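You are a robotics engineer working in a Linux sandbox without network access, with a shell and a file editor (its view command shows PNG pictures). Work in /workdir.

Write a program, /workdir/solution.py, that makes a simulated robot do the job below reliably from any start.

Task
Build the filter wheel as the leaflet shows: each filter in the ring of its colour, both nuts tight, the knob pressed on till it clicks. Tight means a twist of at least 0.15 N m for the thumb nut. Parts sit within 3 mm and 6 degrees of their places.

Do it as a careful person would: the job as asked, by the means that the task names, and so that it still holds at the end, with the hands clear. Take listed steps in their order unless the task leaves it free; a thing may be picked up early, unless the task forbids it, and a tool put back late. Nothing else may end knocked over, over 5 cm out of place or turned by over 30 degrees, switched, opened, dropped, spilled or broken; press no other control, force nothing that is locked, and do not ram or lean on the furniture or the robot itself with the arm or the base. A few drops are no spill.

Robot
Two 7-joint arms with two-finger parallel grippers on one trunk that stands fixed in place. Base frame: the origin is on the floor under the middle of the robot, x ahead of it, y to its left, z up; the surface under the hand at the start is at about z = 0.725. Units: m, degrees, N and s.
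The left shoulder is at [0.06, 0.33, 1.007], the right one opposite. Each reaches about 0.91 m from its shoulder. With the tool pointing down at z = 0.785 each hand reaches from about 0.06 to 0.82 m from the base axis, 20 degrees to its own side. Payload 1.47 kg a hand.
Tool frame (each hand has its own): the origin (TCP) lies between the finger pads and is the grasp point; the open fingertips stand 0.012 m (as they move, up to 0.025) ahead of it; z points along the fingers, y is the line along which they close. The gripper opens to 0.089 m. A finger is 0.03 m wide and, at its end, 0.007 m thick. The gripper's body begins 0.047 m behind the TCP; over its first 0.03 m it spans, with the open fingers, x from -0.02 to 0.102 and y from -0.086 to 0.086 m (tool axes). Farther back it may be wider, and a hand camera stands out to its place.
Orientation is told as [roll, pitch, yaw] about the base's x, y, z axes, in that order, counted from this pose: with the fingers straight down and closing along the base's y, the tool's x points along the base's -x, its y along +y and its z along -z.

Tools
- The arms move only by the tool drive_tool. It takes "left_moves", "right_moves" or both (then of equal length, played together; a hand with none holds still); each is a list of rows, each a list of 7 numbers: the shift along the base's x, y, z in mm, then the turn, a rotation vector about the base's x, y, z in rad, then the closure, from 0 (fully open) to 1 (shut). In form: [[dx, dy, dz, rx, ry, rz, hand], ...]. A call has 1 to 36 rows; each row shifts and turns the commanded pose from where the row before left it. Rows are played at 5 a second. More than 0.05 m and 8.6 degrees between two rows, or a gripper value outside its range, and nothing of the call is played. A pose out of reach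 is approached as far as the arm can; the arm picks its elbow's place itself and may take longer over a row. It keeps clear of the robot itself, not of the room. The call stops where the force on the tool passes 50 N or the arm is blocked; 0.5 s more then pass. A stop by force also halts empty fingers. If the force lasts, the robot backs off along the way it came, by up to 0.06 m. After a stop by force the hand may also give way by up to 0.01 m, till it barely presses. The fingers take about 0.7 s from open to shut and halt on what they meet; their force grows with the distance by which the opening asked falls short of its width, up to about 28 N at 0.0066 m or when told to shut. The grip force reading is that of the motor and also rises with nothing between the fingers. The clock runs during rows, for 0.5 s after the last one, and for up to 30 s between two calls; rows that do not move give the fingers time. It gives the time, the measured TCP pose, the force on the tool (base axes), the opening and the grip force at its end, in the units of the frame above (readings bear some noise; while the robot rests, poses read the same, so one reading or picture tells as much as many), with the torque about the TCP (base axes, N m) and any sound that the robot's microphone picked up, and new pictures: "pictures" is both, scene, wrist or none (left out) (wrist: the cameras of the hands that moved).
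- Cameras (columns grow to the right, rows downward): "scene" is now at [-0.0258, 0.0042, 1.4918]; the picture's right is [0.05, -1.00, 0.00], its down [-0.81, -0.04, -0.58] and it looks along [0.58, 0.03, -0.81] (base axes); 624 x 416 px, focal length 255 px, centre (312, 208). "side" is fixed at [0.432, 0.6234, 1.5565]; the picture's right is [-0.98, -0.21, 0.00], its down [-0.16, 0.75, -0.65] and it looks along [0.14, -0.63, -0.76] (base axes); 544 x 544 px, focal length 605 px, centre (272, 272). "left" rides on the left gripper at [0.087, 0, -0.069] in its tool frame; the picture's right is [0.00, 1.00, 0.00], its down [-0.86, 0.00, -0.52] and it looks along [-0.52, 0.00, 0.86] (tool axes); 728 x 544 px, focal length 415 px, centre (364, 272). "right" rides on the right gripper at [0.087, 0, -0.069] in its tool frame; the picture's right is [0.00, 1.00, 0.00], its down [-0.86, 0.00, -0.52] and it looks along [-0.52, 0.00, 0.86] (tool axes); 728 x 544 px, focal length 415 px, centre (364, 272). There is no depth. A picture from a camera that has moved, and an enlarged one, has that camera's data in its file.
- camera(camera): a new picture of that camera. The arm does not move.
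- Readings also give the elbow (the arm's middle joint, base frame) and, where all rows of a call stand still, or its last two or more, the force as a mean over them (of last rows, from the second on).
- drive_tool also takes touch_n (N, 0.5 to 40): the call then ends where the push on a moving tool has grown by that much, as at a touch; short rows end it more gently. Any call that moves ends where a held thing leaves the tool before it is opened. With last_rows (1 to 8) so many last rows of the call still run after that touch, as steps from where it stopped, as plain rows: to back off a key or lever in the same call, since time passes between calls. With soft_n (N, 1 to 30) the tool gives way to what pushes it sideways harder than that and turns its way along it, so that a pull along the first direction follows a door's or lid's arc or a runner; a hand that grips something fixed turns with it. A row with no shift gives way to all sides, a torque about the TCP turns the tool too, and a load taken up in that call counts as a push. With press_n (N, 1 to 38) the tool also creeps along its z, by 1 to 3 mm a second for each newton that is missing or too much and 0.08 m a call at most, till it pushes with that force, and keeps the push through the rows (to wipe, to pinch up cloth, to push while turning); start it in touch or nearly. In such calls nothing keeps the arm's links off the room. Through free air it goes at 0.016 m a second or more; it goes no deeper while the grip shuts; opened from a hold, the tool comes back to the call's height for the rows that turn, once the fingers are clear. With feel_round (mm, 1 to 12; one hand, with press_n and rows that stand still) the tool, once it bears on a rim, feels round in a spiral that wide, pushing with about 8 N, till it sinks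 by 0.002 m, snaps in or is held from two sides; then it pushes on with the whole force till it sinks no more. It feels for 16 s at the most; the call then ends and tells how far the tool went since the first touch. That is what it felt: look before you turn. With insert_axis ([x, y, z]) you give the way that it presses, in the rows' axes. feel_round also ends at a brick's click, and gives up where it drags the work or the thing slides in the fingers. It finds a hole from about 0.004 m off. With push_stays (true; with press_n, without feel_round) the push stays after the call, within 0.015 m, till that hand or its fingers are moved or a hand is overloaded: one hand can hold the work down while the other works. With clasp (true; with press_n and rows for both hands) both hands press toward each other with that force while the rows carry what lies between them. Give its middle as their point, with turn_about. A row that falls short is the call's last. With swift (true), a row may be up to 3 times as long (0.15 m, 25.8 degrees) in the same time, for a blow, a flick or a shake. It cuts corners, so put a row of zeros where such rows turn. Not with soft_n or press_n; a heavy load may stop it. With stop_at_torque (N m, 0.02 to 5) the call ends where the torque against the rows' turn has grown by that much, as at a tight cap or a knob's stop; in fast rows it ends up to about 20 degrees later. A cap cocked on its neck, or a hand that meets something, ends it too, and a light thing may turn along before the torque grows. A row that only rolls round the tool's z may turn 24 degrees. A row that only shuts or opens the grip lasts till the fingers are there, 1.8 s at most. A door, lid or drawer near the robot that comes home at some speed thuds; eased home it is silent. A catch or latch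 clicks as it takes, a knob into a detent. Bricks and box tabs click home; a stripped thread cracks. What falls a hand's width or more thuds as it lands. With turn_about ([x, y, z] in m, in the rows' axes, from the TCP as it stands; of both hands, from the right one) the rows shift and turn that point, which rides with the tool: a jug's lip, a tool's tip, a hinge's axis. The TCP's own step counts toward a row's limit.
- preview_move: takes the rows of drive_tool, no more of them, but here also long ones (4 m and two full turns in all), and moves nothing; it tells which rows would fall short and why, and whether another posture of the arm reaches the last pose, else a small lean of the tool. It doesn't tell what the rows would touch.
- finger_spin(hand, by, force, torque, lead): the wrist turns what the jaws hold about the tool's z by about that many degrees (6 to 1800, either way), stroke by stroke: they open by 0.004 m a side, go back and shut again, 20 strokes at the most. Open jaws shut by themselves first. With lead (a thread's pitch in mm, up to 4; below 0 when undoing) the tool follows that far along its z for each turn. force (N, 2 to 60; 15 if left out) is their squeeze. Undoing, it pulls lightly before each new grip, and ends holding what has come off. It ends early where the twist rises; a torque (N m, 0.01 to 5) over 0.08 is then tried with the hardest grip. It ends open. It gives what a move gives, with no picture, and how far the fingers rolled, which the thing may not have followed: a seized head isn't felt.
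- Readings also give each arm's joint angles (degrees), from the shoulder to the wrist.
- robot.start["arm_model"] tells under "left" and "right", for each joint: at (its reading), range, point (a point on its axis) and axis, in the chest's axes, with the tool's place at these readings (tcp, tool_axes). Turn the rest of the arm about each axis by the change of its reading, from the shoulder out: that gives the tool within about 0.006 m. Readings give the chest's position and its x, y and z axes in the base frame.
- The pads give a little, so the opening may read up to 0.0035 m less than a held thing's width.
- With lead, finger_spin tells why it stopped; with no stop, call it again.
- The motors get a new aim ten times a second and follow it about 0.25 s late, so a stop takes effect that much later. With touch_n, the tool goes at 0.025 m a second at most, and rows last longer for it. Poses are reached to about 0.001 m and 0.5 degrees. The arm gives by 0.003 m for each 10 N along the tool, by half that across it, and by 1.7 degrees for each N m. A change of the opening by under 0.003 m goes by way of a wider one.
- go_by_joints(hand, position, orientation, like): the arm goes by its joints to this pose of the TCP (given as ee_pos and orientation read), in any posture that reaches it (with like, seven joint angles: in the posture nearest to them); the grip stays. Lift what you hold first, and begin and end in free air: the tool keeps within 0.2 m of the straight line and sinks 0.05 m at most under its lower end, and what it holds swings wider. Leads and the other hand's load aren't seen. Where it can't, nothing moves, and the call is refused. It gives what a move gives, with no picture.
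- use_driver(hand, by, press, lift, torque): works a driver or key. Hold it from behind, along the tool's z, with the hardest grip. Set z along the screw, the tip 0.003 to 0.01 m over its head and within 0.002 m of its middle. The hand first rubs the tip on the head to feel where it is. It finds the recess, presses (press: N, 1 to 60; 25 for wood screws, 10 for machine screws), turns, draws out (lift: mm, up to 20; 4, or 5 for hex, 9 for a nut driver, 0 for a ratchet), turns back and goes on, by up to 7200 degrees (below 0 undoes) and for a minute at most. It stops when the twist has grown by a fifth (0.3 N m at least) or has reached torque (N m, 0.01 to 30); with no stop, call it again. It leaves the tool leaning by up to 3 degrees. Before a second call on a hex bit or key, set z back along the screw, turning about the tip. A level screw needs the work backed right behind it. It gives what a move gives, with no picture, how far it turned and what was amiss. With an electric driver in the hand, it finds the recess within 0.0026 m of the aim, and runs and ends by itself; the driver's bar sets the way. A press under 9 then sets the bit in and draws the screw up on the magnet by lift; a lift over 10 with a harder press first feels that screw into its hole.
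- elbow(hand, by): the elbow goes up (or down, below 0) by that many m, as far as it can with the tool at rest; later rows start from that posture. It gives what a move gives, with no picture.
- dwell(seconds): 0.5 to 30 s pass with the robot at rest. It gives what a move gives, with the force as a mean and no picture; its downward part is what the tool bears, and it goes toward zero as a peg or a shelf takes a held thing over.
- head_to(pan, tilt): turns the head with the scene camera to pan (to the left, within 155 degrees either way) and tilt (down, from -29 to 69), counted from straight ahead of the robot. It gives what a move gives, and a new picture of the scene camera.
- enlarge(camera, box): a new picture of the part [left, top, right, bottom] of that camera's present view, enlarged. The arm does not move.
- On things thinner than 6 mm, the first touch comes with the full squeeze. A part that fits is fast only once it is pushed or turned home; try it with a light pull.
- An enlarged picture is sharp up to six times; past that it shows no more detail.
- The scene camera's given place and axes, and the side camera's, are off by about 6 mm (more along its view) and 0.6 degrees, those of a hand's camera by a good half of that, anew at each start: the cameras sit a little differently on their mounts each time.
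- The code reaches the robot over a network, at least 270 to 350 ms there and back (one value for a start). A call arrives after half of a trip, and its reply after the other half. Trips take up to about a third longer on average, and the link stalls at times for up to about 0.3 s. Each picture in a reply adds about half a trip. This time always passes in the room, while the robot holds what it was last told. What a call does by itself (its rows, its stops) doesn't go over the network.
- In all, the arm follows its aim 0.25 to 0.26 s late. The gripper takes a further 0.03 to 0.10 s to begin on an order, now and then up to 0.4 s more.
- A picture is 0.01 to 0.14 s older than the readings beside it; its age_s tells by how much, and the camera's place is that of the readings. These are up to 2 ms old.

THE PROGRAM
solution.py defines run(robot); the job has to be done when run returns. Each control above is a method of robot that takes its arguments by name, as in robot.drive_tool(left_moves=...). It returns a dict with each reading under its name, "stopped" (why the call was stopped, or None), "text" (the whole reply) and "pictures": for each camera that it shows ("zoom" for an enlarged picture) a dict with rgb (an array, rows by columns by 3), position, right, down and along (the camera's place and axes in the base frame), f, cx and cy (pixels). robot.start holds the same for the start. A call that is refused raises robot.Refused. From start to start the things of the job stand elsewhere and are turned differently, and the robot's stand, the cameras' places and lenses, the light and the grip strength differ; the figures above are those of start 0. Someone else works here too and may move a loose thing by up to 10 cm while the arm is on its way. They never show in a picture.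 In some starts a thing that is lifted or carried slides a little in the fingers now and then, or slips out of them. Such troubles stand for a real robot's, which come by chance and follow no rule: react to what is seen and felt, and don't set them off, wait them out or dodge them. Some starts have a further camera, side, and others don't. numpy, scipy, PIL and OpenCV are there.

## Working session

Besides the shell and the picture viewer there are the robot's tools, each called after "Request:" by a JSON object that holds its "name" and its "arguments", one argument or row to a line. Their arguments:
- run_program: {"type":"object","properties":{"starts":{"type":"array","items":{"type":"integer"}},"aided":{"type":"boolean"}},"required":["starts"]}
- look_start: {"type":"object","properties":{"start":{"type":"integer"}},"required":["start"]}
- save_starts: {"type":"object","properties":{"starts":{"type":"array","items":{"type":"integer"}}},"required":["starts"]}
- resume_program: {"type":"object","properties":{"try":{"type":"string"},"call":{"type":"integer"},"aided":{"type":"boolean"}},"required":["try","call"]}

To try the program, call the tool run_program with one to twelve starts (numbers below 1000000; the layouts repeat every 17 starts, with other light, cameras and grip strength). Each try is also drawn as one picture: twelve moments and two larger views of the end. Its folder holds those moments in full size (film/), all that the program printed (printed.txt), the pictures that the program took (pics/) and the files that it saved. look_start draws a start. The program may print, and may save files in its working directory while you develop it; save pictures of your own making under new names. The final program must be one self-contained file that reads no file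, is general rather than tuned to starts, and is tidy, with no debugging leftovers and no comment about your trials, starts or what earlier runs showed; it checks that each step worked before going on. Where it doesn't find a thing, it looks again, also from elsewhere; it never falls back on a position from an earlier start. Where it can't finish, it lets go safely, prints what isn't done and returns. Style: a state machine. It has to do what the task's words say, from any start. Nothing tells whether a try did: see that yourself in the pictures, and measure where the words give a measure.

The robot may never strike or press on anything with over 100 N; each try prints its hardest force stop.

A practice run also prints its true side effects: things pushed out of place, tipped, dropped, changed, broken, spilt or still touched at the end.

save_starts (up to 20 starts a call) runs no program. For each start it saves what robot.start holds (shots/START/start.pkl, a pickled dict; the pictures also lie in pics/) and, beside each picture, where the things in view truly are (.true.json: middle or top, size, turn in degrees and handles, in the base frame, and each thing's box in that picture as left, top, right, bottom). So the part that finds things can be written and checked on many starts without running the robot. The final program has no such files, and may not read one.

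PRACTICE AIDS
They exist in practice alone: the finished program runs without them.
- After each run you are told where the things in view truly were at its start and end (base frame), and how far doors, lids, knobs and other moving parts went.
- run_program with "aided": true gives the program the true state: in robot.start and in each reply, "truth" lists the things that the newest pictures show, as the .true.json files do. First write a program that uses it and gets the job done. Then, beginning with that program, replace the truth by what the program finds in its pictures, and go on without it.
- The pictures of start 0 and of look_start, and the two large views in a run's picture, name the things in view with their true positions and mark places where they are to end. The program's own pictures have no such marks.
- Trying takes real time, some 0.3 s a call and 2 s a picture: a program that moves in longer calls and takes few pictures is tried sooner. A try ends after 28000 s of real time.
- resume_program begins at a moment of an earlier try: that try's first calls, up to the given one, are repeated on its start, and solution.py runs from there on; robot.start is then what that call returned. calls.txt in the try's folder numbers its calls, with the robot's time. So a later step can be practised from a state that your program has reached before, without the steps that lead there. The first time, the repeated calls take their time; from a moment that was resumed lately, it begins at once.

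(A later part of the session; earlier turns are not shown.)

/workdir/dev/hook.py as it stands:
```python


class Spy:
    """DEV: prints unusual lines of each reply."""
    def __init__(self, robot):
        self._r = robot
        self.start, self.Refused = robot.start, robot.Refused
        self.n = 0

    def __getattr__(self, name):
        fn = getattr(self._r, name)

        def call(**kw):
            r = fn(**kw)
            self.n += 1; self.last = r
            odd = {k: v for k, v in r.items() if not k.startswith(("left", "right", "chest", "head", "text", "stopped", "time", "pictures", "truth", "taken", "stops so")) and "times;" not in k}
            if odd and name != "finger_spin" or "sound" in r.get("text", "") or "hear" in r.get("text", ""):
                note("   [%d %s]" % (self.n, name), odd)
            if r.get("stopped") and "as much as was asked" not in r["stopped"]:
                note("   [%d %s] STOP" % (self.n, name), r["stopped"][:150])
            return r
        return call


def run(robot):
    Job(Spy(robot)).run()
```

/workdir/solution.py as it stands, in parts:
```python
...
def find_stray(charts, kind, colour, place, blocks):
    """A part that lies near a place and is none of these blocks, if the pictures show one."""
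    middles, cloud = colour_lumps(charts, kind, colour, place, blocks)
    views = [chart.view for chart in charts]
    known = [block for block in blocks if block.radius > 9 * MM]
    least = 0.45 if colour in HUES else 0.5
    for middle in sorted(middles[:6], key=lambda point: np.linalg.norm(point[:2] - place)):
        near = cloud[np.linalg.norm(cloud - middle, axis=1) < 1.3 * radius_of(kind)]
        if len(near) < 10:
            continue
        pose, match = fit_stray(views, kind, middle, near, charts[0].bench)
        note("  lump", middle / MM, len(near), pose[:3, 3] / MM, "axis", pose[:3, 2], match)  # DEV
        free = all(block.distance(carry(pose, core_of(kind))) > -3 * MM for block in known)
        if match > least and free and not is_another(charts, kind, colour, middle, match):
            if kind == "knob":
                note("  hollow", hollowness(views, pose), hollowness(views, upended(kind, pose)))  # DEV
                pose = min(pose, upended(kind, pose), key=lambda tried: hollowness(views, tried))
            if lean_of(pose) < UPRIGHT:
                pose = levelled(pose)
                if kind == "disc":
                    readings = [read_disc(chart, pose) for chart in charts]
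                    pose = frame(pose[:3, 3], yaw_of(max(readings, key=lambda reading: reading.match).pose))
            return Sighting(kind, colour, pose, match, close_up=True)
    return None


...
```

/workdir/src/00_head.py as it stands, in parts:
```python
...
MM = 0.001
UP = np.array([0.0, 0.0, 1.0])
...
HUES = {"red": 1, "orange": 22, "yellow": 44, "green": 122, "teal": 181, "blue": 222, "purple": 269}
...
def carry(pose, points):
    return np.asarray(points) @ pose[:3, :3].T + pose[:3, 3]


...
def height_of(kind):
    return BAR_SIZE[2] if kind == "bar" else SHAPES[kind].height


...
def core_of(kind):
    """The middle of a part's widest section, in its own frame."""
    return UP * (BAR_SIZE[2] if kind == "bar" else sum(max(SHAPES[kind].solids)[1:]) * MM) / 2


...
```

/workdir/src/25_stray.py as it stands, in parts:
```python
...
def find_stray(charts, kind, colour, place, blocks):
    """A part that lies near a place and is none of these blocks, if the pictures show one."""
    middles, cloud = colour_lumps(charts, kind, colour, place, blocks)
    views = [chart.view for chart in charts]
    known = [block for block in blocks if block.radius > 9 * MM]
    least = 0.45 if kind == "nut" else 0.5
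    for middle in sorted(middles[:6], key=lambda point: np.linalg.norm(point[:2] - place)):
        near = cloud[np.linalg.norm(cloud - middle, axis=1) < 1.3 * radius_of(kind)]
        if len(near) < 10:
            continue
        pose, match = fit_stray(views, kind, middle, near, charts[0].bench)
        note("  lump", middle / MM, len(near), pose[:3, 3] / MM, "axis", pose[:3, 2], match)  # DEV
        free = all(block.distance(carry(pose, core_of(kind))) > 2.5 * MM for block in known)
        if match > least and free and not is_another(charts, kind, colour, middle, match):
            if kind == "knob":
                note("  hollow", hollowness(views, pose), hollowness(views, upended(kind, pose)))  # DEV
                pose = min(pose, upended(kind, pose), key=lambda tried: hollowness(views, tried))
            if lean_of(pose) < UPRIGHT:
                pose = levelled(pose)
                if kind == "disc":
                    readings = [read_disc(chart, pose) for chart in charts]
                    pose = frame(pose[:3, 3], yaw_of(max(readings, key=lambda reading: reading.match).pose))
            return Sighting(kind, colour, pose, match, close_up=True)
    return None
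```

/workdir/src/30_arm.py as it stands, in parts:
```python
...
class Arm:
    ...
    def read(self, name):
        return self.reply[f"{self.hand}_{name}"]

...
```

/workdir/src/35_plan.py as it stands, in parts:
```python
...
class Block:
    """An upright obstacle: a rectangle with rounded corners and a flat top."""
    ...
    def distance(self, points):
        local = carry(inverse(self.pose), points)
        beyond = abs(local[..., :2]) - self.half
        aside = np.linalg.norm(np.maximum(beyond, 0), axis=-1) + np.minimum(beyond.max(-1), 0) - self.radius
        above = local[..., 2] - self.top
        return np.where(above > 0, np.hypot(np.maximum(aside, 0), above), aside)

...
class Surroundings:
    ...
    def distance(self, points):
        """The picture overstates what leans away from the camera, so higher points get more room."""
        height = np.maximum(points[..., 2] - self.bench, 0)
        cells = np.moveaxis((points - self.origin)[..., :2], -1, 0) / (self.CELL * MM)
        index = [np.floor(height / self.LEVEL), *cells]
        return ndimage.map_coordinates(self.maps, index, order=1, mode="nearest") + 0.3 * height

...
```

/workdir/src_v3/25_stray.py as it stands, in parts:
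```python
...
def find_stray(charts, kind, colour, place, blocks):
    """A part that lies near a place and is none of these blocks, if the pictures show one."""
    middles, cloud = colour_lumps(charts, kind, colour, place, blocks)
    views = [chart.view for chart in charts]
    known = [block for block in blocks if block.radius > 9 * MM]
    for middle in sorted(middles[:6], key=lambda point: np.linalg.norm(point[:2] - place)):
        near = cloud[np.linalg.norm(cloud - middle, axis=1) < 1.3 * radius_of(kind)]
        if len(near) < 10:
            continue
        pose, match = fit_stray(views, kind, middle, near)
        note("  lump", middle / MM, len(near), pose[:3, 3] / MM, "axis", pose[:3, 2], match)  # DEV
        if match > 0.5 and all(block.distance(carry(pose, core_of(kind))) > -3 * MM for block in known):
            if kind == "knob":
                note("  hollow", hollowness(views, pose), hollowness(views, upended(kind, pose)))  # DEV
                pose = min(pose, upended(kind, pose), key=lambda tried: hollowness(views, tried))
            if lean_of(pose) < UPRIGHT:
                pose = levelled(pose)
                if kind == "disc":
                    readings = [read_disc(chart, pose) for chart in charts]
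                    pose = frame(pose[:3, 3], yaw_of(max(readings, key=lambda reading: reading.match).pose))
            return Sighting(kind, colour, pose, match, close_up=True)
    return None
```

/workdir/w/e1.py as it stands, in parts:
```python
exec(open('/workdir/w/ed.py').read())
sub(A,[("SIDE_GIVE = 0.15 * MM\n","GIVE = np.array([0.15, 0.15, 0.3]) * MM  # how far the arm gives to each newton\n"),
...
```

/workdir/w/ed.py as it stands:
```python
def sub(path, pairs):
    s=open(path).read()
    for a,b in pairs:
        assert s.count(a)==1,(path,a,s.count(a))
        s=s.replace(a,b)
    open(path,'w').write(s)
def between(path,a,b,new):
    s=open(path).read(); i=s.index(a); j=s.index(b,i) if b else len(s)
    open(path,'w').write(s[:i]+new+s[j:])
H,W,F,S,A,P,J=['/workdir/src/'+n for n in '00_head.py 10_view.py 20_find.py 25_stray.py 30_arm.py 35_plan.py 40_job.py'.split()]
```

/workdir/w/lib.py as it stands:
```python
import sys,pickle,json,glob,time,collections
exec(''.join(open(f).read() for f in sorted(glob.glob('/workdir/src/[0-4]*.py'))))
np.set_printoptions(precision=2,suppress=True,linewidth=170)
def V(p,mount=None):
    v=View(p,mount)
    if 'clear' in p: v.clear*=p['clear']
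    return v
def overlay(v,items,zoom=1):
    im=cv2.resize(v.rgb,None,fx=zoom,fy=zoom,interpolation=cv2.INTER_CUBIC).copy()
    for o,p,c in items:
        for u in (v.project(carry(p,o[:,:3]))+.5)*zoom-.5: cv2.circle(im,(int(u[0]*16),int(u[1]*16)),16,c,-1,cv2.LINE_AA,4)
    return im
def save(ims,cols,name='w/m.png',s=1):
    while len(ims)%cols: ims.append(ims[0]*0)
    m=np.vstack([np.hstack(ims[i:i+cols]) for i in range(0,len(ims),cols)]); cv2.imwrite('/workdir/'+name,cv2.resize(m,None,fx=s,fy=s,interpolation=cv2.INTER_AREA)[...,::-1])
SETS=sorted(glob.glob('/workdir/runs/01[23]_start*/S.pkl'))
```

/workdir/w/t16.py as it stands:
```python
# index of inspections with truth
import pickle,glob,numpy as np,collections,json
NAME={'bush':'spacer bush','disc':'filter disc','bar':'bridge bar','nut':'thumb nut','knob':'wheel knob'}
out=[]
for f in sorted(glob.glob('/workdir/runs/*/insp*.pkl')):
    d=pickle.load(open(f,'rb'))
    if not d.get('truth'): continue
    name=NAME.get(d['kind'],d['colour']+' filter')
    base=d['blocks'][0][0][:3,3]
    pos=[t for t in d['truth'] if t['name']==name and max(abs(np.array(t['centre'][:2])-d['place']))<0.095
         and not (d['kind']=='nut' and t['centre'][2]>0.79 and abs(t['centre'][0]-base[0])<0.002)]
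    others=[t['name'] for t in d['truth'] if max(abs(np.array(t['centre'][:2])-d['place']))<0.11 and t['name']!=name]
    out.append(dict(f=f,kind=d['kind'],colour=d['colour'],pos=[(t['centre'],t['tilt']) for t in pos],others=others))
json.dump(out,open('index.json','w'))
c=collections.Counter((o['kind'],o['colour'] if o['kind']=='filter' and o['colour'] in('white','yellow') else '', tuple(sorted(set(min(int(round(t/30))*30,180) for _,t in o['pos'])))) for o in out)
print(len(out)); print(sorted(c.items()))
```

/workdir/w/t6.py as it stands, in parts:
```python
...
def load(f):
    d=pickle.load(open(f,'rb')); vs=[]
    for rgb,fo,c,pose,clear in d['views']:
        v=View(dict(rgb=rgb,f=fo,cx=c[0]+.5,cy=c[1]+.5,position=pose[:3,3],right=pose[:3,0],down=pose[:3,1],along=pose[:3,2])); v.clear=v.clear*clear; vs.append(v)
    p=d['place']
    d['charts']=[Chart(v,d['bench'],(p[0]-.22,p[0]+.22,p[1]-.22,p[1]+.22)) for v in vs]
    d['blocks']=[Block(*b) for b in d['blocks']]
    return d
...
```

Request:
{"name": "run_program", "arguments": {
  "starts": [26,28,29,30],
  "aided": true
}}

```text
start 26: the program ran to its end; ended at 796 s after 271 calls; force stops 0; side effects: none; picture: runs/027_start26/film.png
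truly, at the start (base frame, m): spacer bush middle [0.589, 0.307, 0.731], turned -27.0 degrees; filter disc middle [0.469, 0.409, 0.738], turned 65.0 degrees; purple filter middle [0.418, -0.032, 0.734], turned -3.0 degrees; blue filter middle [0.605, 0.009, 0.734], turned 162.0 degrees; teal filter middle [0.522, -0.082, 0.734], turned 95.0 degrees; green filter middle [0.52, -0.183, 0.734], turned -91.0 degrees; yellow filter middle [0.6, -0.1, 0.734], turned -38.0 degrees; orange filter middle [0.462, 0.239, 0.734], turned 99.0 degrees; red filter middle [0.452, 0.015, 0.734], turned -143.0 degrees; white filter middle [0.744, -0.056, 0.734], turned -6.0 degrees; bridge bar middle [0.705, 0.269, 0.73], turned 94.0 degrees; thumb nut middle [0.643, 0.357, 0.733], turned -49.0 degrees; thumb nut middle [0.417, 0.184, 0.733], turned 88.0 degrees; wheel knob middle [0.389, 0.121, 0.735], turned 13.0 degrees; clamp washer middle [0.505, -0.275, 0.729], turned -90.0 degrees; rotor thumb nut middle [0.58, -0.27, 0.733], turned 90.0 degrees
truly, at the end (base frame, m): spacer bush middle [0.585, 0.171, 0.743], turned -153.0 degrees; filter disc middle [0.585, 0.171, 0.762], turned -90.0 degrees; purple filter middle [0.553, 0.139, 0.759], turned 70.0 degrees; blue filter middle [0.585, 0.126, 0.759], turned 127.0 degrees; teal filter middle [0.616, 0.139, 0.759], turned 169.0 degrees; green filter middle [0.629, 0.171, 0.759], turned -14.0 degrees; yellow filter middle [0.616, 0.202, 0.759], turned -46.0 degrees; orange filter middle [0.585, 0.215, 0.759], turned 23.0 degrees; red filter middle [0.553, 0.202, 0.759], turned -56.0 degrees; white filter middle [0.54, 0.17, 0.759], turned 92.0 degrees; bridge bar middle [0.584, 0.17, 0.784], turned 90.0 degrees; thumb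 nut middle [0.585, 0.246, 0.797], turned -116.0 degrees; thumb nut middle [0.585, 0.094, 0.797], turned 50.0 degrees; wheel knob middle [0.585, 0.17, 0.799], turned 12.0 degrees; rotor middle [0.54, -0.39, 0.738], turned -70.0 degrees; centrifuge base middle [0.58, -0.59, 0.802], turned -90.0 degrees
The filter wheel is built.

start 28: the program ran to its end; ended at 906 s after 285 calls; force stops 0; side effects: none; picture: runs/027_start28/film.png
truly, at the start (base frame, m): spacer bush middle [0.486, -0.025, 0.731], turned -153.0 degrees; filter disc middle [0.46, 0.334, 0.738], turned 120.0 degrees; purple filter middle [0.422, -0.243, 0.734], turned -156.0 degrees; blue filter middle [0.429, -0.11, 0.734], turned -25.0 degrees; teal filter middle [0.514, -0.26, 0.734], turned 162.0 degrees; green filter middle [0.613, -0.13, 0.734], turned 101.0 degrees; yellow filter middle [0.595, -0.076, 0.734], turned -35.0 degrees; orange filter middle [0.389, -0.042, 0.734], turned 50.0 degrees; red filter middle [0.644, -0.309, 0.734], turned 170.0 degrees; white filter middle [0.513, -0.11, 0.734], turned 81.0 degrees; bridge bar middle [0.712, 0.29, 0.73], turned -98.0 degrees; thumb nut middle [0.697, 0.118, 0.733], turned 126.0 degrees; thumb nut middle [0.468, 0.157, 0.733], turned 82.0 degrees; wheel knob middle [0.696, 0.008, 0.735], turned 69.0 degrees; clamp washer middle [0.505, -0.375, 0.729], turned -90.0 degrees; rotor thumb nut middle [0.58, -0.37, 0.733], turned 90.0 degrees
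truly, at the end (base frame, m): spacer bush middle [0.585, 0.07, 0.743], turned 147.0 degrees; filter disc middle [0.585, 0.07, 0.762], turned -89.0 degrees; purple filter middle [0.554, 0.037, 0.759], turned -177.0 degrees; blue filter middle [0.586, 0.025, 0.759], turned 35.0 degrees; teal filter middle [0.617, 0.039, 0.759], turned -152.0 degrees; green filter middle [0.63, 0.071, 0.759], turned 36.0 degrees; yellow filter middle [0.616, 0.102, 0.759], turned 2.0 degrees; orange filter middle [0.584, 0.115, 0.759], turned 1.0 degrees; red filter middle [0.553, 0.101, 0.759], turned -132.0 degrees; white filter middle [0.54, 0.069, 0.759], turned 23.0 degrees; bridge bar middle [0.585, 0.07, 0.784], turned 90.0 degrees; thumb nut middle [0.585, -0.006, 0.797], turned 9.0 degrees; thumb nut middle [0.585, 0.146, 0.797], turned 50.0 degrees; wheel knob middle [0.585, 0.07, 0.799], turned -166.0 degrees; clamp washer middle [0.505, -0.375, 0.729], turned -90.0 degrees; rotor middle [0.54, -0.49, 0.738], turned -70.0 degrees
approach: the white filter is not where it was
The filter wheel is built.

start 29: the program ran to its end; ended at 1346 s after 471 calls; force stops 0; side effects: none; picture: runs/027_start29/film.png
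truly, at the start (base frame, m): spacer bush middle [0.523, -0.166, 0.731], turned -48.0 degrees; filter disc middle [0.407, 0.165, 0.738], turned -32.0 degrees; purple filter middle [0.552, -0.314, 0.734], turned -48.0 degrees; blue filter middle [0.694, 0.025, 0.734], turned 94.0 degrees; teal filter middle [0.476, -0.252, 0.734], turned -77.0 degrees; green filter middle [0.454, -0.014, 0.734], turned 166.0 degrees; yellow filter middle [0.417, -0.095, 0.734], turned 167.0 degrees; orange filter middle [0.688, -0.246, 0.734], turned 10.0 degrees; red filter middle [0.309, -0.082, 0.734], turned 116.0 degrees; white filter middle [0.619, -0.239, 0.734], turned 74.0 degrees; bridge bar middle [0.608, 0.224, 0.73], turned -90.0 degrees; thumb nut middle [0.553, -0.223, 0.733], turned -118.0 degrees; thumb nut middle [0.721, 0.191, 0.733], turned 145.0 degrees; wheel knob middle [0.696, -0.153, 0.735], turned 86.0 degrees
truly, at the end (base frame, m): spacer bush middle [0.585, -0.03, 0.743], turned -26.0 degrees; filter disc middle [0.585, -0.03, 0.762], turned -90.0 degrees; purple filter middle [0.553, -0.062, 0.759], turned -62.0 degrees; blue filter middle [0.585, -0.075, 0.759], turned 95.0 degrees; teal filter middle [0.617, -0.062, 0.759], turned -95.0 degrees; green filter middle [0.63, -0.03, 0.759], turned 142.0 degrees; yellow filter middle [0.617, 0.002, 0.759], turned 173.0 degrees; orange filter middle [0.585, 0.015, 0.759], turned -122.0 degrees; red filter middle [0.553, 0.002, 0.759], turned 141.0 degrees; white filter middle [0.54, -0.03, 0.759], turned -22.0 degrees; bridge bar middle [0.586, -0.03, 0.784], turned -90.0 degrees; thumb nut middle [0.585, 0.046, 0.797], turned -131.0 degrees; thumb nut middle [0.585, -0.106, 0.797], turned 79.0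 degrees; wheel knob middle [0.585, -0.03, 0.799], turned 140.0 degrees; clamp washer middle [0.505, -0.475, 0.729], turned -90.0 degrees; rotor middle [0.54, -0.59, 0.738], turned -70.0 degrees
insert: the right arm was stopped: stopped in row 12 (right hand): the held thing left the tool; the commanded pose is now the measured one
grip: the fingers did not get the teal filter
insert: the right arm was stopped: stopped in row 14 (right hand): the held thing left the tool; the commanded pose is now the measured one
plan: no hand can get at the filter
approach: the orange filter is not where it was
The filter wheel is built.

start 30: the program ran to its end; ended at 1071 s after 367 calls; force stops 0; side effects: none; picture: runs/027_start30/film.png
truly, at the start (base frame, m): spacer bush middle [0.825, 0.365, 0.731], turned -81.0 degrees; filter disc middle [0.504, 0.348, 0.738], turned 173.0 degrees; purple filter middle [0.736, 0.068, 0.734], turned -135.0 degrees; blue filter middle [0.569, -0.259, 0.734], turned 38.0 degrees; teal filter middle [0.77, -0.095, 0.734], turned 88.0 degrees; green filter middle [0.515, 0.115, 0.734], turned -133.0 degrees; yellow filter middle [0.638, -0.154, 0.734], turned -55.0 degrees; orange filter middle [0.755, -0.199, 0.734], turned 101.0 degrees; red filter middle [0.794, 0.064, 0.734], turned -171.0 degrees; white filter middle [0.424, -0.016, 0.734], turned -4.0 degrees; bridge bar middle [0.758, 0.322, 0.73], turned 86.0 degrees; thumb nut middle [0.652, 0.235, 0.733], turned 179.0 degrees; thumb nut middle [0.572, -0.085, 0.733], turned 34.0 degrees; wheel knob middle [0.507, 0.02, 0.735], turned -76.0 degrees; clamp washer middle [0.555, -0.375, 0.729], turned -90.0 degrees; rotor thumb nut middle [0.63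, -0.37, 0.733], turned 90.0 degrees
truly, at the end (base frame, m): spacer bush middle [0.635, 0.07, 0.743], turned -93.0 degrees; filter disc middle [0.635, 0.07, 0.762], turned -90.0 degrees; purple filter middle [0.603, 0.039, 0.759], turned -150.0 degrees; blue filter middle [0.635, 0.026, 0.759], turned 128.0 degrees; teal filter middle [0.666, 0.039, 0.759], turned 153.0 degrees; green filter middle [0.68, 0.07, 0.759], turned -128.0 degrees; yellow filter middle [0.667, 0.102, 0.759], turned -50.0 degrees; orange filter middle [0.635, 0.115, 0.759], turned 170.0 degrees; red filter middle [0.603, 0.103, 0.759], turned -112.0 degrees; white filter middle [0.59, 0.07, 0.759], turned -20.0 degrees; bridge bar middle [0.635, 0.07, 0.784], turned -90.0 degrees; thumb nut middle [0.635, 0.146, 0.797], turned 179.0 degrees; thumb nut middle [0.635, -0.006, 0.797], turned 17.0 degrees; wheel knob middle [0.635, 0.07, 0.799], turned -75.0 degrees
stage: the left arm was stopped: stopped in row 9 (left hand): the held thing left the tool; the commanded pose is now the measured one
The filter wheel is built.
```

```bash
cd /workdir; grep -E "TIGHT|TROUBLE|found|peak|crack" runs/027_*/log.txt | cut -c10-170
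```

```text
start26/log.txt:TIGHT start [(-114.0, 0.797)]
start26/log.txt:TIGHT 0.15 the twist at the wrist rose to the torque asked for {'fingers rolled': 2.0} [(-116.0, 0.797)]
start26/log.txt:TIGHT 0.2 the twist at the wrist rose to the torque asked for {'fingers rolled': 2.0} [(-116.0, 0.797)]
start26/log.txt:TIGHT start [(51.0, 0.797)]
start26/log.txt:TIGHT 0.15 the twist at the wrist rose to the torque asked for {'fingers rolled': 1.0} [(51.0, 0.797)]
start26/log.txt:TIGHT 0.2 the twist at the wrist rose to the torque asked for {'fingers rolled': 0.0} [(50.0, 0.797)]
start26/log.txt:peak MB 319
start28/log.txt:TROUBLE approach: the white filter is not where it was
start28/log.txt:  found [486.27, -13.64, 725.81] lean 0.0 0.69
start28/log.txt:TIGHT start [(50.0, 0.797)]
start28/log.txt:TIGHT 0.15 the twist at the wrist rose to the torque asked for {'fingers rolled': 1.0} [(50.0, 0.797)]
start28/log.txt:TIGHT 0.2 the twist at the wrist rose to the torque asked for {'fingers rolled': 1.0} [(50.0, 0.797)]
start28/log.txt:TIGHT start [(11.0, 0.797)]
start28/log.txt:TIGHT 0.15 the twist at the wrist rose to the torque asked for {'fingers rolled': 1.0} [(9.0, 0.797)]
start28/log.txt:TIGHT 0.2 the twist at the wrist rose to the torque asked for {'fingers rolled': 1.0} [(9.0, 0.797)]
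start28/log.txt:peak MB 404
start29/log.txt:TROUBLE insert: the right arm was stopped: stopped in row 12 (right hand): the held thing left the tool; the commanded pose is now the measured o
start29/log.txt:  found [616.93, -61.81, 746.36] lean 24.02 0.47
start29/log.txt:TROUBLE grip: the fingers did not get the teal filter
start29/log.txt:  found [552.51, -151.81, 725.98] lean 0.0 0.74
start29/log.txt:TROUBLE insert: the right arm was stopped: stopped in row 14 (right hand): the held thing left the tool; the commanded pose is now the measured o
start29/log.txt:  found [577.43, 16.35, 749.3] lean 44.82 0.46
start29/log.txt:TROUBLE plan: no hand can get at the filter
start29/log.txt:TROUBLE approach: the orange filter is not where it was
start29/log.txt:  found [646.49, -148.77, 736.02] lean 86.22 0.62
start29/log.txt:  found [483.39, -181.97, 726.13] lean 0.0 0.77
start29/log.txt:TIGHT start [(-130.0, 0.797)]
start29/log.txt:TIGHT 0.15 the twist at the wrist rose to the torque asked for {'fingers rolled': 0.0} [(-130.0, 0.797)]
start29/log.txt:TIGHT 0.2  {'fingers rolled': 60.0} [(-131.0, 0.797)]
start29/log.txt:TIGHT start [(79.0, 0.797)]
start29/log.txt:TIGHT 0.15 the twist at the wrist rose to the torque asked for {'fingers rolled': 1.0} [(79.0, 0.797)]
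start29/log.txt:TIGHT 0.2 the twist at the wrist rose to the torque asked for {'fingers rolled': 0.0} [(79.0, 0.797)]
start29/log.txt:peak MB 412
start30/log.txt:TROUBLE stage: the left arm was stopped: stopped in row 9 (left hand): the held thing left the tool; the commanded pose is now the measured one
start30/log.txt:  found [781.05, 341.22, 731.1] lean 33.22 0.71
start30/log.txt:  found [490.54, 180.51, 724.35] lean 0.0 0.82
start30/log.txt:TIGHT start [(179.0, 0.797)]
start30/log.txt:TIGHT 0.15 the twist at the wrist rose to the torque asked for {'fingers rolled': 0.0} [(179.0, 0.797)]
start30/log.txt:TIGHT 0.2 the twist at the wrist rose to the torque asked for {'fingers rolled': 0.0} [(179.0, 0.797)]
start30/log.txt:TIGHT start [(17.0, 0.797)]
start30/log.txt:TIGHT 0.15 the twist at the wrist rose to the torque asked for {'fingers rolled': 1.0} [(17.0, 0.797)]
start30/log.txt:TIGHT 0.2 the twist at the wrist rose to the torque asked for {'fingers rolled': 31.0} [(17.0, 0.797)]
start30/log.txt:peak MB 402
```

```bash
cd /workdir; python3 - <<'E'
exec(open('/workdir/w/ed.py').read())
sub(S,[("    least = 0.45 if colour in HUES else 0.5\n",'    least = 0.45 if kind == "nut" else 0.5\n'),
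("block.distance(carry(pose, core_of(kind))) > -3 * MM for block in known","block.distance(carry(pose, core_of(kind))) > 2.5 * MM for block in known")])
E
grep -E "inspect|lump|found|TROUBLE" runs/027_start29/log.txt | cut -c1-130; cd w; python3 t16.py | head -1; cat > t20.py <<'E'
# clearance of true parts' middles from the known blocks
from lib import *
r=[]
for o in json.load(open('index.json')):
    if not o['pos']: continue
    d=pickle.load(open(o['f'],'rb')); known=[Block(*b) for b in d['blocks'] if b[1]>9*MM]
    for c,t in o['pos']:
        core=np.array(c)+UP*(core_of(o['kind'])[2]-height_of(o['kind'])/2)*np.cos(np.radians(t))
        if known: r.append((round(min(float(b.distance(core)) for b in known)*1e3,1),o['f'][14:-4],o['kind'],t))
print(sorted(r)[:10])
E
python3 t20.py
```

```text
TROUBLE insert: the right arm was stopped: stopped in row 12 (right hand): the held thing left the tool; the commanded pose is now
  inspect 1 right [0.61, -0.07]
  lump [614.0, -64.0, 765.55] 216 [616.93, -61.81, 746.36] axis [-0.35, -0.2, 0.91] 0.47
  found [616.93, -61.81, 746.36] lean 24.02 0.47
TROUBLE grip: the fingers did not get the teal filter
  inspect 2 right [0.62, -0.06]
  lump [615.93, -62.81, 765.55] 208 [609.13, -59.02, 745.83] axis [0.31, -0.28, 0.91] 0.47
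  lump [552.93, -149.81, 738.55] 366 [553.03, -151.83, 725.41] axis [-0.02, 0.0, 1.0] 0.75
  inspect 3 right [0.55, -0.15]
  lump [552.03, -152.83, 738.55] 389 [552.51, -151.81, 725.98] axis [0.01, 0.01, 1.0] 0.74
  found [552.51, -151.81, 725.98] lean 0.0 0.74
TROUBLE insert: the right arm was stopped: stopped in row 14 (right hand): the held thing left the tool; the commanded pose is now
  inspect 4 right [0.61, -0.06]
  lump [588.8, 17.3, 765.55] 90 [577.43, 16.35, 749.3] axis [0.68, -0.2, 0.71] 0.46
  inspect 5 left [0.58, 0.02]
  lump [585.43, 12.35, 765.55] 121 [583.06, 18.45, 744.86] axis [0.31, -0.3, 0.9] 0.47
  found [577.43, 16.35, 749.3] lean 44.82 0.46
TROUBLE plan: no hand can get at the filter
TROUBLE approach: the orange filter is not where it was
  inspect 6 right [0.65, -0.16]
  lump [646.25, -158.94, 738.55] 364 [646.49, -148.77, 736.02] axis [0.09, -0.99, 0.07] 0.62
  found [646.49, -148.77, 736.02] lean 86.22 0.62
  inspect 7 right [0.49, -0.18]
  lump [484.67, -182.63, 738.55] 406 [483.39, -181.97, 726.13] axis [0.0, 0.02, 1.0] 0.77
  found [483.39, -181.97, 726.13] lean 0.0 0.77
457
[(5.1, '020_start7/insp06', 'filter', 0), (7.6, '020_start7/insp07', 'filter', 147), (8.4, '020_start7/insp11', 'filter', 40), (11.9, '025_start15/insp03', 'filter', 0), (12.2, '025_start7/insp05', 'filter', 0), (12.5, '026_start3/insp02', 'filter', 0), (14.3, '021_start8/insp02', 'knob', 130), (14.3, '021_start8/insp03', 'knob', 130), (14.3, '021_start8/insp26', 'knob', 130), (14.3, '021_start8/insp27', 'knob', 130)]
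```

```bash
cd /workdir && cat build.sh && ./build.sh final && wc -l solution.py && awk 'length>115' solution.py | wc -l && grep -nE 'note\(|dump|DEV|open\(' solution.py | head; python3 -c "import ast;ast.parse(open('solution.py').read())"; ls src; free -m
```

```text
#!/bin/bash
# ./build.sh [final | extra files...]
cd /workdir
if [ "$1" = final ]; then python3 - <<'P'
import re,glob
s=''.join(l for f in sorted(glob.glob('/workdir/src/[0-4]*.py')) for l in open(f) if not l.rstrip().endswith('# DEV'))
open('/workdir/solution.py','w').write(re.sub(r'\n{4,}','\n\n\n',s))
P
else cat src/[0-4]*.py dev/hook.py "$@" > solution.py; fi
python3 -c "import solution" && wc -l solution.py
1838 solution.py
1838 solution.py
0
00_head.py
10_view.py
20_find.py
25_stray.py
30_arm.py
35_plan.py
40_job.py
               total        used        free      shared  buff/cache   available
Mem:            3987         390        1262          13        2562        3596
Swap:              0           0           0
```

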